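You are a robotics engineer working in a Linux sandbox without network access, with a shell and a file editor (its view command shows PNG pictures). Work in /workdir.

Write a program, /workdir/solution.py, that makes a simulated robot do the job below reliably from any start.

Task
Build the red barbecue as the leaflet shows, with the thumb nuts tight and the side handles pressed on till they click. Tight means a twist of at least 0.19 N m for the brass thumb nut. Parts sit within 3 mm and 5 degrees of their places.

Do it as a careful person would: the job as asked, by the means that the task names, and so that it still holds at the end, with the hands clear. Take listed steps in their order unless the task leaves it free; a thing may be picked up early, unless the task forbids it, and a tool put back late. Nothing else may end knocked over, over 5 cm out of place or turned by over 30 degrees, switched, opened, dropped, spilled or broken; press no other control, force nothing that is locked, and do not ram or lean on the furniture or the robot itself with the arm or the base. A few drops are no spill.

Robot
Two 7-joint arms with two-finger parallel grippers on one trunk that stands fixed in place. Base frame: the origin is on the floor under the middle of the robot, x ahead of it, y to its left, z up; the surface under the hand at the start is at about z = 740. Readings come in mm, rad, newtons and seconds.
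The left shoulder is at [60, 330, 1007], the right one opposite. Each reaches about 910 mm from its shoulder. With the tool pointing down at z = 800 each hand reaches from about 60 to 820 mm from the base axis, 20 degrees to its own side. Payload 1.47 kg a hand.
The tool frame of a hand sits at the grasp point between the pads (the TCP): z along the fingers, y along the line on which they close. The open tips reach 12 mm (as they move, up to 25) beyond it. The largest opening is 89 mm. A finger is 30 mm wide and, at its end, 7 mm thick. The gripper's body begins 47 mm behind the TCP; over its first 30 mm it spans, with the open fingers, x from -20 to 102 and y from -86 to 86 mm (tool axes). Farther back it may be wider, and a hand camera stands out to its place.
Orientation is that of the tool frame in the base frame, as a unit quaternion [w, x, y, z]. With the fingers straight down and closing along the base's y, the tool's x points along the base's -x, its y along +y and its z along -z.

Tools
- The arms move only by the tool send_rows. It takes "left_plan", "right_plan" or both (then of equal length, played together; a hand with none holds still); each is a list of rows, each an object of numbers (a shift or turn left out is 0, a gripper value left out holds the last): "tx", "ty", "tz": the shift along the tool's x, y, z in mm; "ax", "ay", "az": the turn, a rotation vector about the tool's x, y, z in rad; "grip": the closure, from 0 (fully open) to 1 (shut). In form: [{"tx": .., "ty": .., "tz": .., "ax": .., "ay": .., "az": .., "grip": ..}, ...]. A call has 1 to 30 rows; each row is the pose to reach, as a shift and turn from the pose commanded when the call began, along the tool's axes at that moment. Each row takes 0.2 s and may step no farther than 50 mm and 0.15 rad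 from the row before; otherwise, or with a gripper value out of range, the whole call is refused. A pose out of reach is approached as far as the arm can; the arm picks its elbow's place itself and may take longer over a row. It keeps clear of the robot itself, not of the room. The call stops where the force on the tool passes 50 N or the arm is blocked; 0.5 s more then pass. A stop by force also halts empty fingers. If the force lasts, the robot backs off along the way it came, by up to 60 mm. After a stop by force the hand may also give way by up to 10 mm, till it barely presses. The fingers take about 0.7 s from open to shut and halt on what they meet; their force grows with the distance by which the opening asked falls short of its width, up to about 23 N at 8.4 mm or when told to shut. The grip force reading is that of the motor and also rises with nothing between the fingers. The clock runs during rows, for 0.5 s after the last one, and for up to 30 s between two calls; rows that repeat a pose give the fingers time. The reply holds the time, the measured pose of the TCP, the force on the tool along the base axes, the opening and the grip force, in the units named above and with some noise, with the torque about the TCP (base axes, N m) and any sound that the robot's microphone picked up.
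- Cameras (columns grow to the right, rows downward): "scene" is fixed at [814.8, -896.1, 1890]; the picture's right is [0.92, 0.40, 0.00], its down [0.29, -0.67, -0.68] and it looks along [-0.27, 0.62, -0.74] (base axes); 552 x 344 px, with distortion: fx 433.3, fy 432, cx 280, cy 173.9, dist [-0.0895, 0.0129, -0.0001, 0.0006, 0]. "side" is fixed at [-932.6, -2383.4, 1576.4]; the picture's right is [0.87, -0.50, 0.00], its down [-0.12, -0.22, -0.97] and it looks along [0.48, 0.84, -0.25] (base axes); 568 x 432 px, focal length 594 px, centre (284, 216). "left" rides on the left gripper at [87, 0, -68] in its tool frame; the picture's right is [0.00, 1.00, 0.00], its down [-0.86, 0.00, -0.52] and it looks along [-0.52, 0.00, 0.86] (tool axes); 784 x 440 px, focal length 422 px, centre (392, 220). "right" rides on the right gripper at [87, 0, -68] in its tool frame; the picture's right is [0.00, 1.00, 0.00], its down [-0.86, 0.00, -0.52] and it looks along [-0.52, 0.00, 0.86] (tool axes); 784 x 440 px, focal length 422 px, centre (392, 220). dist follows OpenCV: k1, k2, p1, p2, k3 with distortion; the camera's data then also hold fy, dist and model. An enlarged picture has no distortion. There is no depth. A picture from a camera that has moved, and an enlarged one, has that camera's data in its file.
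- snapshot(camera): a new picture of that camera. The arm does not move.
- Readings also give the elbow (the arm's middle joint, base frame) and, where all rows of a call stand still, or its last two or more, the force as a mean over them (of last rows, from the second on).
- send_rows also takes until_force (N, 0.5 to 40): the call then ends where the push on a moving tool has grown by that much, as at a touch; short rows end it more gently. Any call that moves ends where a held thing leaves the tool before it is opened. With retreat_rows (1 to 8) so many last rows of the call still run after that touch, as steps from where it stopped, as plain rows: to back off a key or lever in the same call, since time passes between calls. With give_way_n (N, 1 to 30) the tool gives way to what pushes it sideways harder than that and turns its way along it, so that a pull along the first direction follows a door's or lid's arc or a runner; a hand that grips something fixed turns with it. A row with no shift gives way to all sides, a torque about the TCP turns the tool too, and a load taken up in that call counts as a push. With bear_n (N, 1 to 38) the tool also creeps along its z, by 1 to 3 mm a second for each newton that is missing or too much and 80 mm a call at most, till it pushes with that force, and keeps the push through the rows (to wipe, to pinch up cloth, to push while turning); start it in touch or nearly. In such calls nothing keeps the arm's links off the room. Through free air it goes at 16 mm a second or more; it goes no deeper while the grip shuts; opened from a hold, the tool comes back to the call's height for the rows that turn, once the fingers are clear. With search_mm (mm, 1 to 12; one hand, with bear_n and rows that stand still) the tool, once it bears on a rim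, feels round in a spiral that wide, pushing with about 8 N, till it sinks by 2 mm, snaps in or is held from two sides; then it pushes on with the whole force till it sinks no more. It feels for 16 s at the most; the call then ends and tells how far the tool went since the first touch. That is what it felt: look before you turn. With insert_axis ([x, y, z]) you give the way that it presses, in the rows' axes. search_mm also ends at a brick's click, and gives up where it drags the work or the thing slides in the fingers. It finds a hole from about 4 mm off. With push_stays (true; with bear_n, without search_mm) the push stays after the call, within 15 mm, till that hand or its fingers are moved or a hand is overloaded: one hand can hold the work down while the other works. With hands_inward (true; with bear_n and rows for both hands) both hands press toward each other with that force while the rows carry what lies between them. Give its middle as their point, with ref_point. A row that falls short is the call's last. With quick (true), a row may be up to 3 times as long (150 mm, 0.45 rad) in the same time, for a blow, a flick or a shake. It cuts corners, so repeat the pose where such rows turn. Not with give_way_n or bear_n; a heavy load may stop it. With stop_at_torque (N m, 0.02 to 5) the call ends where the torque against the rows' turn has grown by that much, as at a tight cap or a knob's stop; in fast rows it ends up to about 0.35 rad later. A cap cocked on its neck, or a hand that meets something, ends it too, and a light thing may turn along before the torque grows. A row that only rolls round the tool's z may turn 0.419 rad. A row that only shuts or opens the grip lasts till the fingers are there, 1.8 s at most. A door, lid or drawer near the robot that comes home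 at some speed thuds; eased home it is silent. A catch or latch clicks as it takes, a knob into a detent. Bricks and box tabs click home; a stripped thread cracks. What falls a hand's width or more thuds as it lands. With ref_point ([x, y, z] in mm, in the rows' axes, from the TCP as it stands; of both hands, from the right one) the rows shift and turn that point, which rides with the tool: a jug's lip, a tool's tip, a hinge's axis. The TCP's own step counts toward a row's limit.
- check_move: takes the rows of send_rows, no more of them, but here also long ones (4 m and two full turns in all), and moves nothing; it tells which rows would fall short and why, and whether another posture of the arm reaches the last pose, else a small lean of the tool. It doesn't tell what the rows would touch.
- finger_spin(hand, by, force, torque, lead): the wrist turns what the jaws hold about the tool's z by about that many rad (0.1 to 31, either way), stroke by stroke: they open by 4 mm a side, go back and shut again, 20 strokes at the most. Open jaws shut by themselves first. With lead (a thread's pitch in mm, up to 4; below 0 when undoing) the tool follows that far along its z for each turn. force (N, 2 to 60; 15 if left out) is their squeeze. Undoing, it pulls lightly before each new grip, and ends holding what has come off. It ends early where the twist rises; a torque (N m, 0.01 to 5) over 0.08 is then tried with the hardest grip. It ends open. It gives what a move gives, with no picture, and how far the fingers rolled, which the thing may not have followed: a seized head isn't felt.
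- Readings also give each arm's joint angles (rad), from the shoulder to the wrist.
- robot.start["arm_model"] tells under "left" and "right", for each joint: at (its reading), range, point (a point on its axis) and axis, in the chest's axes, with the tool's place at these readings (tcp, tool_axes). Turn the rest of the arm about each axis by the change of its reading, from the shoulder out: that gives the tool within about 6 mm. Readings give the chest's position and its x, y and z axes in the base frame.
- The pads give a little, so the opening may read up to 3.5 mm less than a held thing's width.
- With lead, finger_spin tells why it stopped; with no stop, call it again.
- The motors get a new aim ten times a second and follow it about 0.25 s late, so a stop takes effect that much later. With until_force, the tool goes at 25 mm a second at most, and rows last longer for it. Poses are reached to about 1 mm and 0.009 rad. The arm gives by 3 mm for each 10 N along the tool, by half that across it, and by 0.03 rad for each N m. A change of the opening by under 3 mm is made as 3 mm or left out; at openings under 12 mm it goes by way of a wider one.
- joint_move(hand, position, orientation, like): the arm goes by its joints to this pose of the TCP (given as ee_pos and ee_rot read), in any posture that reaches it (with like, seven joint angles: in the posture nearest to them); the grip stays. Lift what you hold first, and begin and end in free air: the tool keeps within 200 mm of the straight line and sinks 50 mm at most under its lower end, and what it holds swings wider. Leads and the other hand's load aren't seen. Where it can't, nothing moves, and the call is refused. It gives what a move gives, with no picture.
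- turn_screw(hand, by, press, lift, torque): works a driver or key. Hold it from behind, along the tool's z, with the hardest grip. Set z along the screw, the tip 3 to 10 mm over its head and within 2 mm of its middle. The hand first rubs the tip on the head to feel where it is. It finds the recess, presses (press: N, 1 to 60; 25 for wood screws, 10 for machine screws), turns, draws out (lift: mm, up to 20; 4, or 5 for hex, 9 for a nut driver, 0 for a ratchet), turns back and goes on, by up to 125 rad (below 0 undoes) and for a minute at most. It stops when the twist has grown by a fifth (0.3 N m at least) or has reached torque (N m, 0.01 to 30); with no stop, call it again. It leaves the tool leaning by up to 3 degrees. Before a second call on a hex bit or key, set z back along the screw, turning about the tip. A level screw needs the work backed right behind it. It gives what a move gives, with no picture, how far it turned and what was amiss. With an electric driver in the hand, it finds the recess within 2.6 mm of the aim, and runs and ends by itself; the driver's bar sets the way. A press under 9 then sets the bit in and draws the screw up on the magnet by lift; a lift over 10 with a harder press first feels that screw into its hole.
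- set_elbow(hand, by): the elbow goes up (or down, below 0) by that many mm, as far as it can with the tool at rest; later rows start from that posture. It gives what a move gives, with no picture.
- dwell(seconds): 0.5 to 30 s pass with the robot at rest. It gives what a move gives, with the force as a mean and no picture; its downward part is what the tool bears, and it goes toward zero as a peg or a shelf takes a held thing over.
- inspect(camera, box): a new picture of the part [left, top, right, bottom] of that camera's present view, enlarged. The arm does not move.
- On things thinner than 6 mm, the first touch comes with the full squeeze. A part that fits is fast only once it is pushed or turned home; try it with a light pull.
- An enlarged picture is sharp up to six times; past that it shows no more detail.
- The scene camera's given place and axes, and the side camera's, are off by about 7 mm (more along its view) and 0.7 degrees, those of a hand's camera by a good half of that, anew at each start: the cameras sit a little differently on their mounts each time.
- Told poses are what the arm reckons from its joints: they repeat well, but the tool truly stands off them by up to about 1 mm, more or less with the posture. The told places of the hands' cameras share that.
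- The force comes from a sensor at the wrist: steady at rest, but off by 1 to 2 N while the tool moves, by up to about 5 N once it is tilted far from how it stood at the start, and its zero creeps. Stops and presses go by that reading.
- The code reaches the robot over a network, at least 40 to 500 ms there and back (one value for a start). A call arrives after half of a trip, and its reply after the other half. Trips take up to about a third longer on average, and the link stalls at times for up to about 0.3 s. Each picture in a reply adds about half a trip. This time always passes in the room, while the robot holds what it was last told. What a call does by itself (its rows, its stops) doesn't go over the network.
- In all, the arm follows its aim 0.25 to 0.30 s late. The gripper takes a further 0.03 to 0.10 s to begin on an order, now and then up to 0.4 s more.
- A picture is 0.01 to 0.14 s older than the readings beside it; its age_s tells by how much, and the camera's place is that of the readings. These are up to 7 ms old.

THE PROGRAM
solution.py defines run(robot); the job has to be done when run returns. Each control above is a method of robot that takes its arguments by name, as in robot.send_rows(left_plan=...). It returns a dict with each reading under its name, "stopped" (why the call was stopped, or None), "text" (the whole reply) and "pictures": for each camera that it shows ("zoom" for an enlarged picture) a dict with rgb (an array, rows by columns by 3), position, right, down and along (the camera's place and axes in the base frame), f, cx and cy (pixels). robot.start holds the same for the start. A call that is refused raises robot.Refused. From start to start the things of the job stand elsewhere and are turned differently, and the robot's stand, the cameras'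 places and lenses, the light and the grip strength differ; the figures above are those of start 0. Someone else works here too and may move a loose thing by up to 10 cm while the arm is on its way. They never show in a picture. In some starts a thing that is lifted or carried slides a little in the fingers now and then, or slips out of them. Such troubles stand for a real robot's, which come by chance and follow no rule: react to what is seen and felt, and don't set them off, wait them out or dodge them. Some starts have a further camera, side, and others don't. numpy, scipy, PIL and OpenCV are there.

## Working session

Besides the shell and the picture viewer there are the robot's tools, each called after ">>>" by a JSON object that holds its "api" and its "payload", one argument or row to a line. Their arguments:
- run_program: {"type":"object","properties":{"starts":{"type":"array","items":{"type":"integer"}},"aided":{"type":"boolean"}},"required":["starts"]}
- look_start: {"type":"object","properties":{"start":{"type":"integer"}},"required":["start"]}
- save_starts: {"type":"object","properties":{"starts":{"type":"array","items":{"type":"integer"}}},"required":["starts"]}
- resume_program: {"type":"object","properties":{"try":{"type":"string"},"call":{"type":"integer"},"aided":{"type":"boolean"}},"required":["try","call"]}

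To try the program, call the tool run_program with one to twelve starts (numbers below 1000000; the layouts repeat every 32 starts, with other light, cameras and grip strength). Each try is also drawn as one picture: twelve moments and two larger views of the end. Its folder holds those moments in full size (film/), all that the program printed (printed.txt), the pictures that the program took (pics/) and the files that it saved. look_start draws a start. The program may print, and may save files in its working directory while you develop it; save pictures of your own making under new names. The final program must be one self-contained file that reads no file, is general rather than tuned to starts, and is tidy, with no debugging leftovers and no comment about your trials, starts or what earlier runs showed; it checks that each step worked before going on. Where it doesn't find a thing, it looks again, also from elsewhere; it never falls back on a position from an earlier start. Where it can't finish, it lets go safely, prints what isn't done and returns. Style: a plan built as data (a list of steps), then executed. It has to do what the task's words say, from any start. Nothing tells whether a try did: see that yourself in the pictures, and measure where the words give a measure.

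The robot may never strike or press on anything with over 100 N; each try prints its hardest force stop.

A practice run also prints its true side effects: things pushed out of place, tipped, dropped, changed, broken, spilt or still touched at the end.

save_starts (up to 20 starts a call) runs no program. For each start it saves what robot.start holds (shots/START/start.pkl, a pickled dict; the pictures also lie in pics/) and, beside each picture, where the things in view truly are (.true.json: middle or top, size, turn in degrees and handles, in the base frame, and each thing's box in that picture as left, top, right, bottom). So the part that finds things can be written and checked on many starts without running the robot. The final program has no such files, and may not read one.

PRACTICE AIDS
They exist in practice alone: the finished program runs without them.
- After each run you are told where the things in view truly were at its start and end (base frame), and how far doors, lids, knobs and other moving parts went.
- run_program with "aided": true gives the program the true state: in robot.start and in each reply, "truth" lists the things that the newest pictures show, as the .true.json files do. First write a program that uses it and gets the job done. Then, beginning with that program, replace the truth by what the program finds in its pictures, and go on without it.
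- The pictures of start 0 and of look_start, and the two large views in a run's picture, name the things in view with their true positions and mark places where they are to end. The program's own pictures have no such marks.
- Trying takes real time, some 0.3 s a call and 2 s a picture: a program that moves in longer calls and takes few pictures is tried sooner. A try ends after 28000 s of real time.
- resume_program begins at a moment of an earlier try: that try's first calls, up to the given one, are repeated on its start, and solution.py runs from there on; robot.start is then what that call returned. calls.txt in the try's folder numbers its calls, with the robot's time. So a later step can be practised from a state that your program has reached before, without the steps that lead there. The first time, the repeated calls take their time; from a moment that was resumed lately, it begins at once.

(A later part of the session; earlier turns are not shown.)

```bash
cd /workdir; wc -l src/*.py; cat build.sh
```

```text
  234 src/10_geometry.py
  114 src/15_models.py
  254 src/20_vision.py
  175 src/25_finding.py
   88 src/30_kinematics.py
  109 src/40_arms.py
  155 src/50_bench.py
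  140 src/60_survey.py
  216 src/70_planner.py
  217 src/80_fitter.py
   31 src/85_plan.py
 1733 total
#!/bin/bash
# build.sh            -> clean solution.py
# build.sh dev/x.py   -> solution.py with hooks and an experiment's own run()
cd /workdir
cat src/*.py > solution.py
if [ -n "$1" ]; then cat dev/hooks.py "$@" >> solution.py; fi
python3 -m py_compile solution.py
```

```bash
cd /workdir; cat src/10_geometry.py src/15_models.py
```

```text
"""Builds the red table barbecue in the order of its leaflet.

Units are mm, rad and N.  A pose is a 4 x 4 matrix.  The hand cameras are calibrated on the
firebox, parts are found by fitting solid models to the edges in the pictures, and each part is
measured in the hand over its place, set down by feel and measured again.
"""
import functools
import itertools
from dataclasses import dataclass, field

import cv2
import numpy as np
from scipy import ndimage
from scipy.optimize import least_squares
from scipy.spatial.distance import cdist
from scipy.spatial.transform import Rotation

TABLE_Z = 740.0
HANDS = ("left", "right")
OTHER = {"left": "right", "right": "left"}
SIDE = {"left": 1.0, "right": -1.0}
UP = np.array([0.0, 0.0, 1.0])


# ---------------------------------------------------------------------------------------------
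# Poses
# ---------------------------------------------------------------------------------------------

def pose(position=(0, 0, 0), turn=(0, 0, 0)):
    """The pose with this position and rotation vector."""
    matrix = np.eye(4)
    matrix[:3, :3] = cv2.Rodrigues(np.array(turn, float))[0]
    matrix[:3, 3] = position
    return matrix


def flat(x, y, z=0.0, yaw=0.0):
    """An upright pose."""
    return pose((x, y, z), (0, 0, yaw))


def inverse(matrix):
    result = np.eye(4)
    result[:3, :3] = matrix[:3, :3].T
    result[:3, 3] = -matrix[:3, :3].T @ matrix[:3, 3]
    return result


def carry(matrix, points):
    """Points of a frame, expressed in the frame that its pose is given in."""
    return np.asarray(points, float) @ matrix[:3, :3].T + matrix[:3, 3]


def raised(matrix, height):
    return pose((0, 0, height)) @ matrix


def turn_of(matrix):
    return Rotation.from_matrix(matrix[:3, :3]).as_rotvec()


def yaw_of(matrix):
    return np.arctan2(matrix[1, 0], matrix[0, 0])


def tilt_of(matrix):
    return np.arccos(np.clip(matrix[2, 2], -1, 1))


def apart(a, b):
    """Distance and angle between two poses."""
    step = inverse(a) @ b
    return np.linalg.norm(step[:3, 3]), np.linalg.norm(turn_of(step))


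def wrap(angle, period=2 * np.pi):
    return (angle + period / 2) % period - period / 2


def unit(vectors):
    return vectors / np.maximum(np.linalg.norm(vectors, axis=-1, keepdims=True), 1e-9)


# ---------------------------------------------------------------------------------------------
# Solid models
# ---------------------------------------------------------------------------------------------

def ring(radius, z, x=0.0, y=0.0, corners=24):
    angles = (np.arange(corners) + 0.5) * 2 * np.pi / corners
    radius /= np.cos(np.pi / corners / 1.4)
    return np.c_[x + radius * np.cos(angles), y + radius * np.sin(angles), np.full(corners, z)]


def rod(radius, low, high, x=0.0, y=0.0, top_radius=None):
    """An upright cylinder or cone.  Every solid is convex and given by its two end faces."""
    return np.array([ring(radius, low, x, y), ring(top_radius or radius, high, x, y)])


def prism(axis, outline, low, high):
    """A solid along an axis (0, 1, 2), its outline given in the two other coordinates."""
    return np.array([np.insert(np.array(outline, float), axis, end, axis=1) for end in (low, high)])


def block(x0, x1, y0, y1, z0, z1):
    return prism(2, [(x0, y0), (x1, y0), (x1, y1), (x0, y1)], z0, z1)


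def lying_rod(axis, radius, low, high, across, z):
    return prism(axis, ring(radius, 0, across, z)[:, :2], low, high)


def guide(axis, low, high, inner, outer, z0, z1, bevel, drop):
    """A wall whose upper edge is bevelled on the inner side."""
    top = inner + np.sign(outer - inner) * bevel
    return prism(axis, [(inner, z0), (outer, z0), (outer, z1), (top, z1), (inner, z1 - drop)], low, high)


def patch(x0, x1, y0, y1, z):
    return block(x0, x1, y0, y1, z, z)[0]


def mirrored(shapes, axis):
    flip = np.ones(3)
    flip[axis] = -1
    return list(shapes) + [shape * flip for shape in shapes]


def repeated(shapes, axis, offsets):
    return [shape + offset * np.eye(3)[axis] for offset in offsets for shape in shapes]


class Model:
    """Convex solids, with points along their edges and along the outlines (marks) on their upper faces.

    Details are solids that show but are too small to hide or to hit anything.
    """

    def __init__(self, solids, marks=(), spacing=1.5, details=()):
        self.solids, self.planes, edges = solids, [], []
        for a, b in (*solids, *details):
            middle = (a.mean(0) + b.mean(0)) / 2
            a_next, b_next = np.roll(a, -1, 0), np.roll(b, -1, 0)
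            normals = unit(np.vstack([np.cross(b_next - a, a_next - b), np.cross(a, a_next).sum(0),
                                      np.cross(b, b_next).sum(0)]))
            anchors = np.vstack([(a + a_next + b + b_next) / 4, a[0], b[0]])
            normals *= np.sign(((anchors - middle) * normals).sum(1))[:, None]
            self.planes.append(np.c_[normals, (normals * anchors).sum(1)])
            sides = normals[:-2]
            edges += [np.c_[a, b, sides, np.roll(sides, 1, 0)],
                      np.c_[a, a_next, sides, np.tile(normals[-2], (len(a), 1))],
                      np.c_[b, b_next, sides, np.tile(normals[-1], (len(a), 1))]]
        for mark in marks:
            edges.append(np.c_[mark, np.roll(mark, -1, 0), np.tile([0, 0, 1, 0, 0, 0], (len(mark), 1))])
        self.planes = self.planes[:len(solids)]
        self.corners = np.vstack([solid.reshape(-1, 3) for solid in solids])
        self.bounds = np.array([(s.min((0, 1)), s.max((0, 1))) for s in solids])
        self.low, self.high = self.corners.min(0), self.corners.max(0)
        edges = np.vstack(edges)
        counts = (np.linalg.norm(edges[:, 3:6] - edges[:, :3], axis=1) / spacing + 0.937).astype(int)
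        share = np.concatenate([(np.arange(n) + 0.5) / max(n, 1) for n in counts])[:, None]
        edges = np.repeat(edges, counts, axis=0)
        self.points = edges[:, :3] * (1 - share) + edges[:, 3:6] * share
        self.tangents = unit(edges[:, 3:6] - edges[:, :3])
        self.normals = edges[:, 6:].reshape(-1, 2, 3)
        self.sharp = (self.normals[:, 0] * self.normals[:, 1]).sum(1) < 0.9
        probes = np.vstack([self.corners, self.points])
        self.probes = probes[np.unique((probes / 3).round(), axis=0, return_index=True)[1]]

    def outline(self, eye):
        """Which edge points are creases or silhouettes as seen from this point."""
        facing = np.einsum("nij,nj->ni", self.normals, eye - self.points) > 0
        return np.where(self.sharp, facing.any(1), facing[:, 0] != facing[:, 1])

    def hides(self, points, eye, margin=-0.05):
        """Which points lie behind or in a solid, grown by the margin, as seen from this point."""
        points = np.ascontiguousarray(points.T)
        rays = eye[:, None] - points
        rays[np.abs(rays) < 1e-6] = 1e-6

        def crossed(low, high):
            a, b = ((side.T[..., None] - points[:, None]) / rays[:, None] for side in (low - abs(margin), high + abs(margin)))
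            return np.minimum(a, b).max(0).clip(0) <= np.maximum(a, b).min(0)

        hidden = np.zeros(points.shape[1], bool)
        if crossed(self.low[None], self.high[None]).any():
            for planes, near in zip(self.planes, crossed(self.bounds[:, 0], self.bounds[:, 1])):
                if near.any():
                    slope = planes[:, :3] @ rays[:, near]
                    slope[np.abs(slope) < 1e-9] = 1e-9
                    reach = (planes[:, 3:] + margin - planes[:, :3] @ points[:, near]) / slope
                    hidden[near] |= np.where(slope < 0, reach, 0).max(0).clip(0) < np.where(slope > 0, reach, 1).min(0)
        return hidden

    def distance(self, points, enough):
        """About how far the nearest point is from a solid, if nearer than enough; below 0 inside."""
        points = np.ascontiguousarray(points.T)
        points = points[:, ((points > self.low[:, None] - enough) & (points < self.high[:, None] + enough)).all(0)]
        if points.size:
            near = ((self.bounds[:, 0] < points.max(1) + enough) & (self.bounds[:, 1] > points.min(1) - enough)).all(1)
            for planes in itertools.compress(self.planes, near):
                enough = min(enough, (planes[:, :3] @ points - planes[:, 3:]).max(0).min())
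        return enough


@dataclass(eq=False)
class Thing:
    """A model at a pose."""
    model: Model
    pose: np.ndarray

    def at(self, new_pose):
        return Thing(self.model, new_pose)

    def middle(self):
        return carry(self.pose, (self.model.low + self.model.high) / 2)

    def radius(self):
        return np.linalg.norm(self.model.high - self.model.low) / 2

    def probes(self):
        return carry(self.pose, self.model.probes)

    def distance(self, points, enough):
        """How near these points come, if nearer than enough."""
        return self.model.distance(carry(inverse(self.pose), points), enough)


def clearance(thing, others, enough):
    """The smallest gap between the thing and the others, if smaller than enough."""
    probes = thing.probes()
    for other in others:
        if np.linalg.norm(thing.middle() - other.middle()) < thing.radius() + other.radius() + enough:
            enough = min(other.distance(probes, enough), thing.distance(other.probes(), enough))
    return enough


# ---------------------------------------------------------------------------------------------
# The barbecue, the things around it and the gripper
# ---------------------------------------------------------------------------------------------

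BAYS = (118.0, 0.0, -118.0)
STUD_X, STUD_TOP, BURNER_SEAT, TAB = 82.6, 67.0, 56.0, 3.0
NUT_HEIGHT, NUT_COLLAR, NUT_HEAD = 16.0, 4.7, 10.3


def firebox_model():
    """x runs from the knobs to the back; the origin is on the table under the middle of the body."""
    bevel = (3.0, 4.5)
    end = [block(127, 130.5, -177, 177, 46, 102), block(117.9, 130.5, -175.2, 175.2, 102, 104.8),
           *repeated([guide(1, -20, 20, 126.2, 130.2, 104.8, 113.2, *bevel)], 1, BAYS),
           *repeated([prism(0, [(-1.9, 104.8), (1.9, 104.8), (1.9, 108), (0.6, 112), (-0.6, 112), (-1.9, 108)],
                            117.9, 130.5)], 1, (-59, 59)),
           *mirrored([guide(0, 100, 130.5, 175.2, 180.2, 104.8, 113.2, *bevel)], 1),
           *repeated(mirrored([block(102, 127, 18.1, 34.1, 77.5, 81), guide(0, 102, 127, 28, 34.1, 81, 90.2, *bevel),
                               guide(1, 18.1, 28, 114, 127, 81, 90.2, *bevel)], 1), 1, BAYS)]
    bay = [block(STUD_X - 12.7, STUD_X + 12.7, -12.7, 12.7, 46, BURNER_SEAT), *peg(3, BURNER_SEAT, STUD_TOP, STUD_X, 0),
           block(-91.8, -82, -10.1, 10.1, 46, BURNER_SEAT), lying_rod(0, 3.8, -127, -112, 0, 65.5),
           *mirrored([guide(0, -91.8, -82, 10.1, 17, 46, 72.2, *bevel)], 1)]
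    side = [block(-130.5, 130.5, 177, 180.2, 46, 104.8), block(6.3, 17.7, 19.3, 98.7, 46, 59.5),
            *repeated(peg(2.8, 59.5, 68.7, 12, 0), 1, (29, 89)), block(-49.5, 49.5, 180.2, 221.6, 76, 79),
            *repeated(peg(4, 79, 90.2, 0, 209), 0, (-35, 35)), rod(11.1, 71.4, 105, 112, 192)]
    body = [block(-130.5, 130.5, -180.2, 180.2, 42, 46), block(-158.6, -130.5, -178.8, 178.8, 38, 98)]
    marks = mirrored([ring(7.8, 105, 112, 192)], 1) + [ring(radius, 71.3, -102, -212) for radius in (23.4, 27.8)]
    return Model(body + mirrored(end, 0) + repeated(bay, 1, BAYS) + mirrored(side, 1), marks, 2.0)


def peg(radius, low, high, x, y):
    return [rod(radius, low, high - 1.2, x, y), rod(radius, high - 1.2, high, x, y, radius - 1.2)]


def fingertip(opening):
    """How far the fingertips reach beyond the grasp point."""
    return 24.9 - 0.00256 * (opening - 18) ** 2


@functools.cache
def gripper_model(opening, whole):
    """The fingers and their body in the tool frame; if whole, also the camera and the wrist."""
    tip, half = fingertip(opening), opening / 2
    elbow_y, elbow_z = np.interp(opening, (0, 27, 53, 89), (49, 61, 71, 82)), -42 - 0.29 * opening
    finger = [block(-15, 15, half, half + 6.5, tip - 42, tip), block(-15, 15, half, half + 12.5, tip - 44, tip - 11),
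              prism(0, [(half, tip - 40), (half + 15, tip - 40), (elbow_y + 5, elbow_z + 4), (elbow_y + 5, elbow_z - 12),
                        (half, elbow_z - 12)], -19, 19)]
    solids = mirrored(finger, 1) + [block(-35, 35, -49, 49, -150, -45)]
    if whole:
        solids += [block(-58, -35, -35, 35, -116, -80), block(35, 106, -45, 45, -110, -58), rod(52, -300, -150)]
    return Model(solids, spacing=6.0)


FIREBOX = firebox_model()
KNOBS = Model([*repeated([lying_rod(0, 17, -180, -158.6, 0, 68)], 1, BAYS), lying_rod(1, 7, 178.8, 208, -144, 66),
               rod(28, 66, 71.3, -102, -212), *mirrored(mirrored([rod(12, 0, 42, 105, 155)], 0), 1)], spacing=6.0)
TABLE = Model([block(-375, 375, -600, 600, -30, 0)], spacing=30.0)
WALL_AND_SHELF = Model([block(378, 480, -700, 700, 0, 900), block(-800, 380, 620, 700, 0, 900)], spacing=40.0)
LEAFLET = Model([prism(1, [(0, 1), (166, 300), (168, 299), (2, 0)], -210, 210), block(2, 194, -210, 210, 0, 1)],
                spacing=4.0)
BOARD = Model([block(-120, 120, -50, 50, 0, 14), *repeated([rod(2.4, 14, 22, -39, 25)], 0, (-56, 0, 56))], spacing=2.0)
BOARD_HOLES = (flat(90, 25, 4), flat(90, -25, 4))
PEDESTAL = Model([rod(72, 0, 330)], spacing=15.0)


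@dataclass(eq=False)
class Kind:
    """A kind of part.  Its origin is on its underside, its x along its length."""
    name: str
    count: int
    model: Model
    tone: str
    turns: int          # in how many directions it looks the same; 0 if it is round
    width: float        # between the fingers
    sides: tuple        # the heights between which the fingers may hold it
    holds: tuple        # where along its length they may, the best place first
    lead: float         # how far it goes down from the first touch to its seat
    seen_at: float = 0  # the height at which it shows best from above, if not its middle


def burner_model():
    def section(x, half):
        return prism(0, half + [(-y, z) for y, z in half[::-1]], x, x)[0]

    neck = np.array([section(-14.8, [(13.9, 0), (14, 2.7), (13.9, TAB)]), section(-32.1, [(5, 1.5), (9.3, 9.4), (5, 17.7)])])
    ports = repeated(mirrored([block(-41.9, -40.1, 5.8, 7.6, 14, 16.7)], 1), 0, -6 * np.arange(18))
    return Model([block(-14.8, 15, -14, 14, 0, TAB), neck, lying_rod(0, 9.1, -157, -32.1, 0, 9.4),
                  lying_rod(0, 9.6, -186, -157, 0, 9.4)], [ring(3.5, TAB), patch(-181, -163, -3, 3, 19.4)], 1.3, ports)


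BURNER = Kind("burner", 3, burner_model(), "steel", 1, 18.0, (2, 18), (-70, -95, -55), 17.0)
NUT = Kind("thumb nut", 3, Model([rod(2.9, -0.1, 0), rod(7.7, 0, NUT_COLLAR), rod(12, NUT_COLLAR, NUT_HEIGHT)],
                                 [ring(2.9, NUT_HEIGHT)], 0.8), "brass", 0, 24.0, (6, NUT_HEIGHT), (0,), 9.0, 18.0)
CHANNEL = Kind("flame channel", 2, Model([block(-45, 45, -6.5, 6.5, 0, 14)], repeated([ring(3.2, 14)], 0, (-30, 30)), 1.0),
               "steel", 2, 13.0, (3, 14), (0, -15, 15, -30, 30), 10.0)
TENT = Kind("heat tent", 3, Model([prism(0, [(-27, 0), (27, 0), (27, 8.6), (0, 20), (-27, 8.6)], -113, 113)], spacing=2.0),
            "black", 2, 54.0, (1.5, 8.6), (0, -15, 15), 10.0)
GRATE = Kind("grate", 3, Model(mirrored([block(118.5, 125, -56, 56, 0, 13)], 0) + repeated(
    [block(-118.5, 118.5, -3, 3, 0, 13)], 1, np.arange(-2, 3) * 26.5), spacing=2.0), "black", 2, 59.0, (2, 13), (0,), 9.0)
HANDLE = Kind("side handle", 2, Model([block(-56, 56, -11, 11, 0, 13), prism(0, [
    (-12.2, 14), (12.2, 14), (12.2, 19.8), (11.3, 21.9), (9.2, 22.8), (-9.2, 22.8), (-11.3, 21.9), (-12.2, 19.8)], -57.4, 57.4)]),
    "black", 2, 24.4, (10, 20), (0, -20, 20, -40, 40), 12.0)
CUP = Kind("grease cup", 1, Model([rod(19, 0, 3, top_radius=22), rod(22, 3, 24), rod(25.5, 24, 26), rod(22, 26, 42)],
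                                  [ring(21, 42)], 1.0),
           "steel", 0, 44.0, (28, 42), (0,), 24.0)
POST = Kind("rack post", 2, Model([rod(6, 0, 108), rod(3.6, 108, 121), rod(3.6, 121, 124, top_radius=1.5)], spacing=1.0),
            "steel", 0, 12.0, (68, 108), (0,), 31.0, 116.0)
RACK = Kind("warming rack", 1, Model(
    mirrored([rod(9.4, 0, 16, 192), block(179, 183.4, -28, 28, 0, 16)], 0)
    + [lying_rod(0, 2, -179, 179, 13 * index, 14) for index in range(-2, 3)], mirrored([ring(4.2, 16, 192)], 0)),
    "steel", 2, 56.0, (5, 16), (0,), 17.0, 13.0)
KINDS = (NUT, GRATE, TENT, RACK, BURNER, HANDLE, CUP, CHANNEL, POST)
```

```bash
cd /workdir; cat src/20_vision.py src/25_finding.py
```

```text
# ---------------------------------------------------------------------------------------------
# Fitting models to pictures
# ---------------------------------------------------------------------------------------------

class Sight:
    """What a hand camera sees from a pose in the base frame."""

    def __init__(self, camera, grippers=()):
        self.camera, self.grippers = camera, list(grippers)
        self.size, self.focal, self.centre = np.array([784, 440]), 422.0, np.array([391.5, 219.5])

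    def pixels(self, points):
        local = carry(inverse(self.camera), points)
        return local[..., :2] / np.maximum(local[..., 2:], 1.0) * self.focal + self.centre

    def scale(self, points):
        """Pixels to the mm at the distance of these points."""
        return self.focal / max(np.median(carry(inverse(self.camera), points)[..., 2]), 30.0)

    def shows(self, points, blockers):
        pixels = self.pixels(points)
        shown = (pixels > 2).all(1) & (pixels < self.size - 3).all(1)
        for blocker, margin in [(gripper, 2.0) for gripper in self.grippers] + [(thing, -0.3) for thing in blockers]:
            if not shown.any():
                break
            back = inverse(blocker.pose)
            shown[shown] = ~blocker.model.hides(carry(back, points[shown]), carry(back, self.camera[:3, 3]), margin)
        return shown

    def motion(self, points, tangents, frame):
        """Each edge point's pixel, its edge's normal, and how it moves along that with the frame."""
        pixels, local = self.pixels(points), carry(inverse(self.camera), points)
        across = unit(self.pixels(points + 0.1 * tangents) - pixels)[:, ::-1] * (-1, 1)
        push = np.c_[across, -(across * local[:, :2]).sum(1) / local[:, 2]] * self.focal / local[:, 2:]
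        push = push @ (frame[:3, :3].T @ self.camera[:3, :3]).T
        return pixels, across, np.c_[push, np.cross(carry(inverse(frame), points), push)]


class View(Sight):
    """A picture of a hand camera."""

    def __init__(self, picture, hand, mount, grippers):
        axes = np.array([picture[name] for name in ("right", "down", "along")]).T
        self.told = pose(picture["position"], Rotation.from_matrix(axes).as_rotvec())
        super().__init__(self.told @ mount, grippers)
        self.rgb, self.hand, self.images = picture["rgb"], hand, {}
        self.size = np.array(self.rgb.shape[1::-1])
        self.focal, self.centre = picture["f"], np.array([picture["cx"], picture["cy"]]) - 0.5

    def colours(self, blur):
        """The logarithm of the colours, blurred by about so many pixels."""
        blur = 0.6 * 2 ** max(0, round(np.log2(blur / 0.6)))
        if blur not in self.images:
            self.images[blur] = np.log(cv2.GaussianBlur(self.rgb.astype(np.float32), (0, 0), blur) + 20)
        return self.images[blur]

    def grain(self):
        """The step between neighbouring pixels that is no more than noise."""
        image = self.colours(0.6)[::4]
        return 0.012 + 1.5 * np.median(np.linalg.norm(image[:, 1:] - image[:, :-1], axis=2))


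def edge_directions(image, blur, grain):
    """The direction of the edges at each pixel, as a vector of twice its angle."""
    right, down = (np.atleast_3d(cv2.Sobel(image, -1, *order, scale=blur / 8)) for order in ((1, 0), (0, 1)))
    across, along, both = (right * right).sum(2), (down * down).sum(2), (right * down).sum(2)
    directions = np.dstack([along - across, -2 * both]) / (across + along + (1.5 * grain) ** 2)[..., None]
    return cv2.GaussianBlur(directions.astype(np.float32), (0, 0), blur / 2)


def sample(image, pixels, border=cv2.BORDER_REPLICATE):
    pixels = pixels.clip(-9, 9999).astype(np.float32)
    return cv2.remap(image, pixels[..., 0], pixels[..., 1], cv2.INTER_LINEAR, borderMode=border)


def visible_edges(thing, view, blockers, most=900):
    """Points and tangents, in the base frame, of the thing's edges that the view shows."""
    model = thing.model
    eye = carry(inverse(thing.pose), view.camera[:3, 3])
    chosen = np.flatnonzero(model.outline(eye))
    chosen = chosen[view.shows(carry(thing.pose, model.points[chosen]), [])]
    chosen = chosen[::len(chosen) // (2 * most) + 1]
    chosen = chosen[view.shows(carry(thing.pose, model.points[chosen]), blockers)]
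    chosen = chosen[~model.hides(model.points[chosen], eye)]
    return carry(thing.pose, model.points[chosen]), model.tangents[chosen] @ thing.pose[:3, :3].T


class Edges:
    """What a picture shows across a model's edges, and how these would move with the model."""

    def __init__(self, view, points, tangents, reach, frame):
        scale = view.scale(points)
        self.reach, self.blur = max(reach * scale, 0.9), max(0.25 * scale, 0.5)
        pixels, self.across, self.jacobian = view.motion(points, tangents, frame)
        along = self.across[:, ::-1] * (1, -1)
        step = max(0.5, self.reach / 8)
        offsets = np.arange(-2 * self.reach - 3 * step, 2 * self.reach + 3.1 * step, step)
        image = view.colours(max(step, 0.12 * scale))
        profile = sum(sample(image, (pixels + along * slide * max(1.5, 0.4 * scale))[:, None]
                             + self.across[:, None] * offsets[:, None]) for slide in (-1, 0, 1)) / 3
        rise = np.linalg.norm(profile[:, 2:] - profile[:, :-2], axis=2)
        before, middle, after = rise[:, :-2], rise[:, 1:-1], rise[:, 2:]
        peak = (middle > before) & (middle >= after)
        self.offsets = offsets[2:-2] + step * peak * 0.5 * (after - before) / (np.abs(2 * middle - before - after) + 1e-6)
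        faint = view.grain() + 0.25 * middle.max(1, keepdims=True)
        self.strength = peak * middle ** 3 / (middle ** 3 + faint ** 3)

    def pull(self, shift):
        """Where each point is drawn to, and how surely, once the model has shifted so."""
        weights = self.strength * np.exp(-0.5 * ((self.offsets - (self.jacobian @ shift)[:, None]) / self.reach) ** 2)
        total = weights.sum(1)
        return (weights * self.offsets).sum(1) / (total + 1e-9), total / (total + 0.3) / (8 * self.blur ** 2)

    def match(self, shift):
        misses = (self.offsets - (self.jacobian @ shift)[:, None]) / (1.8 * self.blur)
        return (self.strength * np.exp(-0.5 * misses ** 2)).max(1)


@dataclass
class Fit:
    pose: np.ndarray
    match: float = 0.0      # the share of the edges that the pictures show where they should
    weakest: float = 0.0    # that of the edges that fix it along its length or across it, whichever is less
    information: np.ndarray = None

    def merit(self):
        return 0.7 * self.match + 0.3 * self.weakest


def fit(thing, views, blockers, spread, reaches, frame=None):
    """Moves the thing until its edges lie on those of the pictures.

    spread tells how far it is likely to shift and turn along the axes of the frame, reaches how
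    many mm from its edges the pictures are searched in each round.
    """
    frame = thing.pose if frame is None else frame
    prior = np.diag(np.maximum(spread, 1e-6) ** -2.0)
    local, total, result = inverse(frame) @ thing.pose, np.zeros(6), Fit(thing.pose)
    for reach in reaches:
        seen = [(view, *visible_edges(thing.at(result.pose), view, blockers)) for view in views]
        views = [view for view, points, _ in seen if len(points)]
        edges = [Edges(view, points, tangents, reach, frame @ pose(total[:3]))
                 for view, points, tangents in seen if len(points) > 5]
        if not edges:
            return Fit(thing.pose)
        shift = np.zeros(6)
        for _ in range(6):
            information, drawn = np.zeros((6, 6)), -prior @ total
            for edge in edges:
                target, weight = edge.pull(shift)
                information += edge.jacobian.T @ (edge.jacobian * weight[:, None])
                drawn += edge.jacobian.T @ (weight * target)
            shift = np.linalg.solve(information + prior, drawn)
        total += shift
        matches = np.concatenate([edge.match(shift) for edge in edges])
        shares = (unit(np.vstack([edge.jacobian[:, :3] for edge in edges])) @ local[:3, :2]) ** 2
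        result = Fit(frame @ pose(total[:3], total[3:]) @ local, matches.mean(),
                     ((matches @ shares + 2 * matches.mean()) / (shares.sum(0) + 2)).min(), information)
    return result


def grid(*axes):
    """All points of a grid, given (half range, step) or 0 for each axis."""
    ticks = [np.arange(-round(axis[0] / axis[1]), round(axis[0] / axis[1]) + 1) * axis[1] if axis else [0.0]
             for axis in axes]
    return np.stack(np.meshgrid(*ticks, indexing="ij"), axis=-1)


def scan(thing, views, blockers, shifts, step, frame=None, count=3):
    """The poses on a grid of shifts, step mm apart, where the thing's edges agree best with the pictures."""
    frame = thing.pose if frame is None else frame
    moves = shifts.reshape(-1, 6)
    turns = frame[:3, :3] @ Rotation.from_rotvec(moves[:, 3:]).as_matrix()
    places = carry(frame, moves[:, :3])
    scores = np.zeros(len(moves))
    for view in views:
        points, tangents = visible_edges(thing, view, blockers)
        if len(points) > 5:
            blur = max(step * view.scale(points) * 0.7, 1.2)
            directions = edge_directions(view.colours(blur / 2), blur, view.grain())
            ends = carry(inverse(frame), np.stack([points, points + 0.5 * tangents])[:, ::len(points) // 250 + 1])
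            for first in range(0, len(moves), 2000):
                part = slice(first, first + 2000)
                pixels = view.pixels(ends[:, None] @ turns[part].transpose(0, 2, 1) + places[part, None])
                right, down = unit(pixels[1] - pixels[0]).transpose(2, 0, 1)
                found = sample(directions, pixels[0], cv2.BORDER_CONSTANT)
                agreement = found[..., 0] * (right ** 2 - down ** 2) + found[..., 1] * 2 * right * down
                scores[part] += agreement.mean(1) * len(points)
    scores = scores.reshape(shifts.shape[:-1])
    peaks = np.flatnonzero(scores == ndimage.maximum_filter(scores, 3))
    best = peaks[np.argsort(-scores.flat[peaks])[:count]]
    return [frame @ pose(moves[index, :3], moves[index, 3:]) @ inverse(frame) @ thing.pose for index in best]


def best_fit(thing, poses, views, blockers, spread, reaches, frame=None):
    fits = [fit(thing.at(start), views, blockers, spread, reaches, frame) for start in poses]
    return max(fits, key=Fit.merit, default=Fit(thing.pose))


def locate(thing, views, blockers, spread, bounds, frame):
    """The fit of a thing that is likely off by no more than the spread, but may be anywhere within the bounds."""
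    near = max((fit(thing, views, blockers, spread, reaches, frame) for reaches in ((1.5, 0.8, 0.4), (3, 1.5, 0.8, 0.4))),
               key=Fit.merit)
    if min(near.match, near.weakest + 0.1) > 0.62:
        return near
    steps = np.repeat([2.0, 2.5 / thing.radius()], 3)
    poses = scan(thing, views, blockers, grid(*zip(bounds, steps)), 2.0, frame, count=4)
    far = best_fit(thing, poses, views, blockers, spread, (2, 1.2, 0.8, 0.4), frame)
    return far if far.merit() > near.merit() + 0.02 else near


ARM_ERROR = np.array([0.4, 0.4, 0.4, 0.001, 0.001, 0.001])
MOUNT_ERROR = np.array([4.0, 4.0, 6.0, 0.008, 0.008, 0.008])


def twist_of(matrix):
    return np.r_[matrix[:3, 3], turn_of(matrix)]


def calibrate(firebox, views, mounts, rough):
    """Finds the firebox's pose and the cameras' mounts that agree best with the views; tells how many agree."""
    sightings = []
    for view in views:
        if len(visible_edges(firebox, view, [])[0]) < 300:
            continue
        if rough:
            poses = scan(firebox, [view], [], grid((20, 2.5), (20, 2.5), (15, 5), 0, 0, 0), 2.5, view.camera)
            seen = best_fit(firebox, poses, [view], [], 2 * MOUNT_ERROR, (3, 1.5, 1), view.camera)
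        else:
            seen = fit(firebox, [view], [], 3 * ARM_ERROR, (1.5, 0.7), view.camera)
        if seen.match > 0.4:
            doubt = np.linalg.inv(seen.information + 1e-6 * np.eye(6)) + np.diag(ARM_ERROR ** 2)
            sightings.append((view, inverse(view.camera) @ seen.pose, np.linalg.cholesky(np.linalg.inv(doubt)).T))

    def unpack(values):
        return (firebox.pose @ pose(values[:3], values[3:6]),
                {hand: pose(part[:3], part[3:]) for hand, part in zip(HANDS, values[6:].reshape(2, 6))})

    def misfit(values):
        place, tried = unpack(values)
        standing = [(place[2, 3] - TABLE_Z) / 0.2, place[2, 0] / 3e-4, place[2, 1] / 3e-4]
        return np.concatenate([standing, values[6:] / np.tile(MOUNT_ERROR, 2)] + [
            root @ twist_of(inverse(view.told @ tried[view.hand]) @ place @ inverse(seen))
            for view, seen, root in sightings])

    start = np.r_[np.zeros(6), twist_of(mounts["left"]), twist_of(mounts["right"])]
    solution = least_squares(misfit, start, loss="soft_l1", f_scale=2.0, x_scale=np.tile(MOUNT_ERROR, 3))
    firebox.pose, found = unpack(solution.x)
    mounts.update(found)
    for view in views:
        view.camera = view.told @ mounts[view.hand]
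    return {hand: sum(view.hand == hand for view, _, _ in sightings) for hand in HANDS}


# ---------------------------------------------------------------------------------------------
# Finding things by their colours
# ---------------------------------------------------------------------------------------------

def silhouette(view, things, grow=0):
    """The pixels that these things cover."""
    mask = np.zeros(view.size[::-1], np.uint8)
    for thing in things:
        key = (id(thing.model), (inverse(view.camera) @ thing.pose).round(3).tobytes())
        if key not in view.images:
            solids = [carry(thing.pose, solid.reshape(-1, 3)) for solid in thing.model.solids]
            view.images[key] = [cv2.convexHull(view.pixels(corners).clip(-3e4, 3e4).round().astype(np.int32))
                                for corners in solids if carry(inverse(view.camera), corners)[:, 2].max() > 5]
        for outline in view.images[key]:
            cv2.fillConvexPoly(mask, outline, 1)
    return cv2.dilate(mask, np.ones((2 * grow + 1,) * 2, np.uint8)) > 0


def tones(view, table, covers):
    """How far each pixel is grey, dark and brass, compared with the wood of the table."""
    if "tones" not in view.images:
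        red, green, blue = np.log(cv2.GaussianBlur(view.rgb.astype(np.float32), (0, 0), 1.0) + 6).transpose(2, 0, 1)
        cool, yellow, light = blue - red, green - (red + blue) / 2, (red + green + blue) / 3
        bare = silhouette(view, [table]) & ~silhouette(view, [*view.grippers, *covers], 4)
        if bare.sum() < 2000:
            bare[:] = True
        counts, steps = np.histogram(cool[bare], np.arange(-1.2, 0.5, 0.02))
        counts = ndimage.gaussian_filter1d(counts.astype(float), 1.5)
        warmest = np.flatnonzero((counts == ndimage.maximum_filter1d(counts, 7)) & (counts > 0.4 * counts.max()))[0]
        wood = np.float32(bare & (np.abs(cool - steps[warmest] - 0.04) < 0.1))

        def above_wood(channel):
            usual = np.median(channel[wood > 0])
            return channel - usual - cv2.blur((channel - usual) * wood, (90, 90)) / (cv2.blur(wood, (90, 90)) + 0.05)

        cool, yellow, light = above_wood(cool), above_wood(yellow), light - np.median(light[wood > 0])
        view.images["tones"] = np.dstack([(cool - 0.06) / 0.09, (-light - 0.45) / 0.3, (yellow - 0.07) / 0.06]).clip(0, 1)
    return view.images["tones"]


class Chart:
    """A map of one level, into which the views are merged."""

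    def __init__(self, height, centre, half, cell=2.0):
        self.cell, self.corner = cell, np.asarray(centre[:2]) - half
        xs, ys = (self.corner[axis] + np.arange(0, 2 * half[axis], cell) for axis in (0, 1))
        self.points = np.dstack(np.broadcast_arrays(xs[:, None], ys, height))

    def flattened(self, view, image):
        return sample(image.astype(np.float32), view.pixels(self.points), cv2.BORDER_CONSTANT)

    def merged(self, views, covers, layer):
        """The mean of each view's layer where nothing covers it, steep views counting most; else 0."""
        total, seen = 0.0, 0.01
        for view in views:
            rays = view.camera[:3, 3] - self.points
            free = cv2.erode(self.flattened(view, ~silhouette(view, [*view.grippers, *covers], 2)), None)
            weight = free * (rays[..., 2] ** 2 / (rays * rays).sum(2)) ** 3
            total, seen = total + layer(view) * weight, seen + weight
        return np.float32(total / seen)

    def tone(self, views, table, covers, tone):
        """1 where the level has the tone, -1 where it is bare."""
        def layer(view):
            grey, dark, brass = self.flattened(view, tones(view, table, covers)).transpose(2, 0, 1)
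            wood = (1 - grey) * (1 - brass)
            return {"steel": grey * (1 - 0.7 * dark) - wood, "black": grey * dark - wood, "brass": 2 * brass,
                    "wood": wood - grey}[tone]
        return self.merged(views, covers, layer)

    def edges(self, views, covers):
        """The direction of the level's edges, as two maps of a vector of twice their angle."""
        return self.merged(views, covers, lambda view: edge_directions(
            self.flattened(view, view.colours(0.6)), 1.5, view.grain()).transpose(2, 0, 1))

    def stencil(self, model, yaw, band):
        """How far each cell round the model's middle is from the model, seen from above."""
        middle = (model.low + model.high) / 2
        radius = int((np.linalg.norm((model.high - middle)[:2]) + band + 4) / self.cell) + 1
        outside = np.ones((2 * radius + 1,) * 2, np.uint8)
        for solid in model.solids:
            corners = carry(flat(0, 0, 0, yaw), solid.reshape(-1, 3) - middle)[:, 1::-1] / self.cell + radius
            cv2.fillConvexPoly(outside, cv2.convexHull((corners * 16).astype(np.int32)), 0, shift=4)
        return cv2.distanceTransform(outside, cv2.DIST_L2, 3) * self.cell

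    def best_places(self, model, yaws, score, least, count):
        """The best scores, and the poses on the table that have them; score gives a map for each yaw."""
        scores = np.array([score(yaw) for yaw in yaws])
        peaks = np.flatnonzero((scores == ndimage.maximum_filter(scores, (5, 7, 7), mode="wrap")) & (scores > least))
        places = []
        for peak in peaks[np.argsort(-scores.flat[peaks])[:count]]:
            turn, *cell = np.unravel_index(peak, scores.shape)
            middle = flat(*(self.corner + np.array(cell) * self.cell), TABLE_Z, yaws[turn])
            places.append((scores.flat[peak], middle @ flat(*-(model.low + model.high)[:2] / 2)))
        return places

    def places_by_tone(self, model, yaws, tone, band, count):
        """Where the model has the tone and the band round it doesn't."""
        def score(yaw):
            gap = self.stencil(model, yaw, band)
            within, around = (correlate(tone, zone / zone.sum()) for zone in (gap == 0, (gap > 3) & (gap <= 3 + band)))
            return np.minimum(within - around, 4 * within + 0.5) / 2
        return self.best_places(model, yaws, score, 0.25, count)

    def places_by_outline(self, model, yaws, edges, count):
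        """Where the model's outline runs along edges."""
        def score(yaw):
            outline = edge_directions(np.float32(self.stencil(model, yaw, 6) == 0)[..., None], 1.5, 0.1)
            return sum(correlate(edges[axis], outline[..., axis]) for axis in (0, 1)) / np.hypot(*outline.T).sum()
        return self.best_places(model, yaws, score, 0.1, count)


def correlate(chart, stencil):
    return cv2.filter2D(chart, -1, np.float32(stencil), borderType=cv2.BORDER_CONSTANT)


def brass_spot(views, table, covers, guess, reach):
    """The middle of the space round the guess that is brass in all views."""
    points = guess + grid((reach, 2), (reach, 2), (reach, 2)).reshape(-1, 3)
    points = points[points[:, 2] > TABLE_Z]
    score = np.zeros(len(points))
    for view in views:
        if view.shows(guess[None], covers)[0]:
            brass = cv2.GaussianBlur(tones(view, table, covers)[..., 2], (0, 0), 4 * view.scale(guess))
            score += sample(brass, view.pixels(points)[None], cv2.BORDER_CONSTANT)[0]
    return points[score >= 0.9 * score.max()].mean(0)


ON_TABLE = np.array([5.0, 5.0, 0.5, 0.004, 0.004, 0.08])


def find_lying(kind, count, views, table, covers, centre, half):
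    """The poses of up to so many parts of this kind that rest on the table, the surest first."""
    model = kind.model
    chart = Chart(TABLE_Z + (kind.seen_at or 0.6 * model.high[2]), centre, half)
    length = model.high[0] - model.low[0]
    yaws = np.arange(0, 2 * np.pi / kind.turns, np.pi / max(24, length // 6)) if kind.turns else [0.0]
    places = chart.places_by_tone(model, yaws, chart.tone(views, table, covers, kind.tone), 6, 3 * count + 3)
    places = [(score, place) for score, place in places
              if (np.abs(carry(inverse(table.pose), Thing(model, place).middle())[:2]) < TABLE.high[:2]).all()]
    if kind is NUT:
        return [raised(flat(*spot[:2]), spot[2] - NUT_HEAD) for spot in
                (brass_spot(views, table, covers, carry(place, (0, 0, 18)), 20) for _, place in places[:count])]
    spread = ON_TABLE * (1, 1, 1, 1, 1, kind.turns > 0)
    fits = [(score, fit(Thing(model, place), views, covers, spread, (4, 2, 1))) for score, place in places]
    found = []
    for score, result in sorted(fits, key=lambda pair: -pair[0] * pair[1].match ** 2):
        thing = Thing(model, result.pose)
        if result.match > 0.35 and score * result.match > 0.2 and clearance(thing, found, 1.0) >= 1.0:
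            found.append(thing)
    return [thing.pose for thing in found[:count]]


def find_board(views, covers, centre, half):
    """The fit of the board that the posts stand in."""
    chart = Chart(TABLE_Z + 14, centre, half)
    places = chart.places_by_outline(BOARD, np.arange(60) * np.pi / 60, chart.edges(views, covers), 6)
    stand = Model(BOARD.solids + [carry(hole, solid) for hole in BOARD_HOLES for solid in POST.model.solids])
    poses = [place @ turn for _, place in places for turn in (np.eye(4), HALF_TURN)]
    return best_fit(Thing(stand, np.eye(4)), poses, views, covers, ON_TABLE, (3, 1.5))


def fit_nut(centre, views, blockers):
    """The fit of a nut that rests in any attitude with its head at about this point."""
    def tried(head):
        return fit(Thing(NUT.model, head @ flat(0, 0, -NUT_HEAD)), views, blockers, (3, 3, 3, 0.25, 0.25, 0.25),
                   (2.5, 1.5, 0.8, 0.4), head)

    best = max((tried(flat(*centre, heading) @ pose(turn=(0, tilt, 0))) for tilt, count in ((0, 1), (0.6, 8), (1.57, 8))
                for heading in np.arange(count) * np.pi / 4), key=lambda result: result.match)
    overturned = tried(best.pose @ pose((0, 0, NUT_HEAD), (np.pi, 0, 0)))
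    collar_shows = tilt_of(overturned.pose) > 2 and overturned.match > 0.87 * best.match
    return overturned if collar_shows or overturned.match > best.match else best
```

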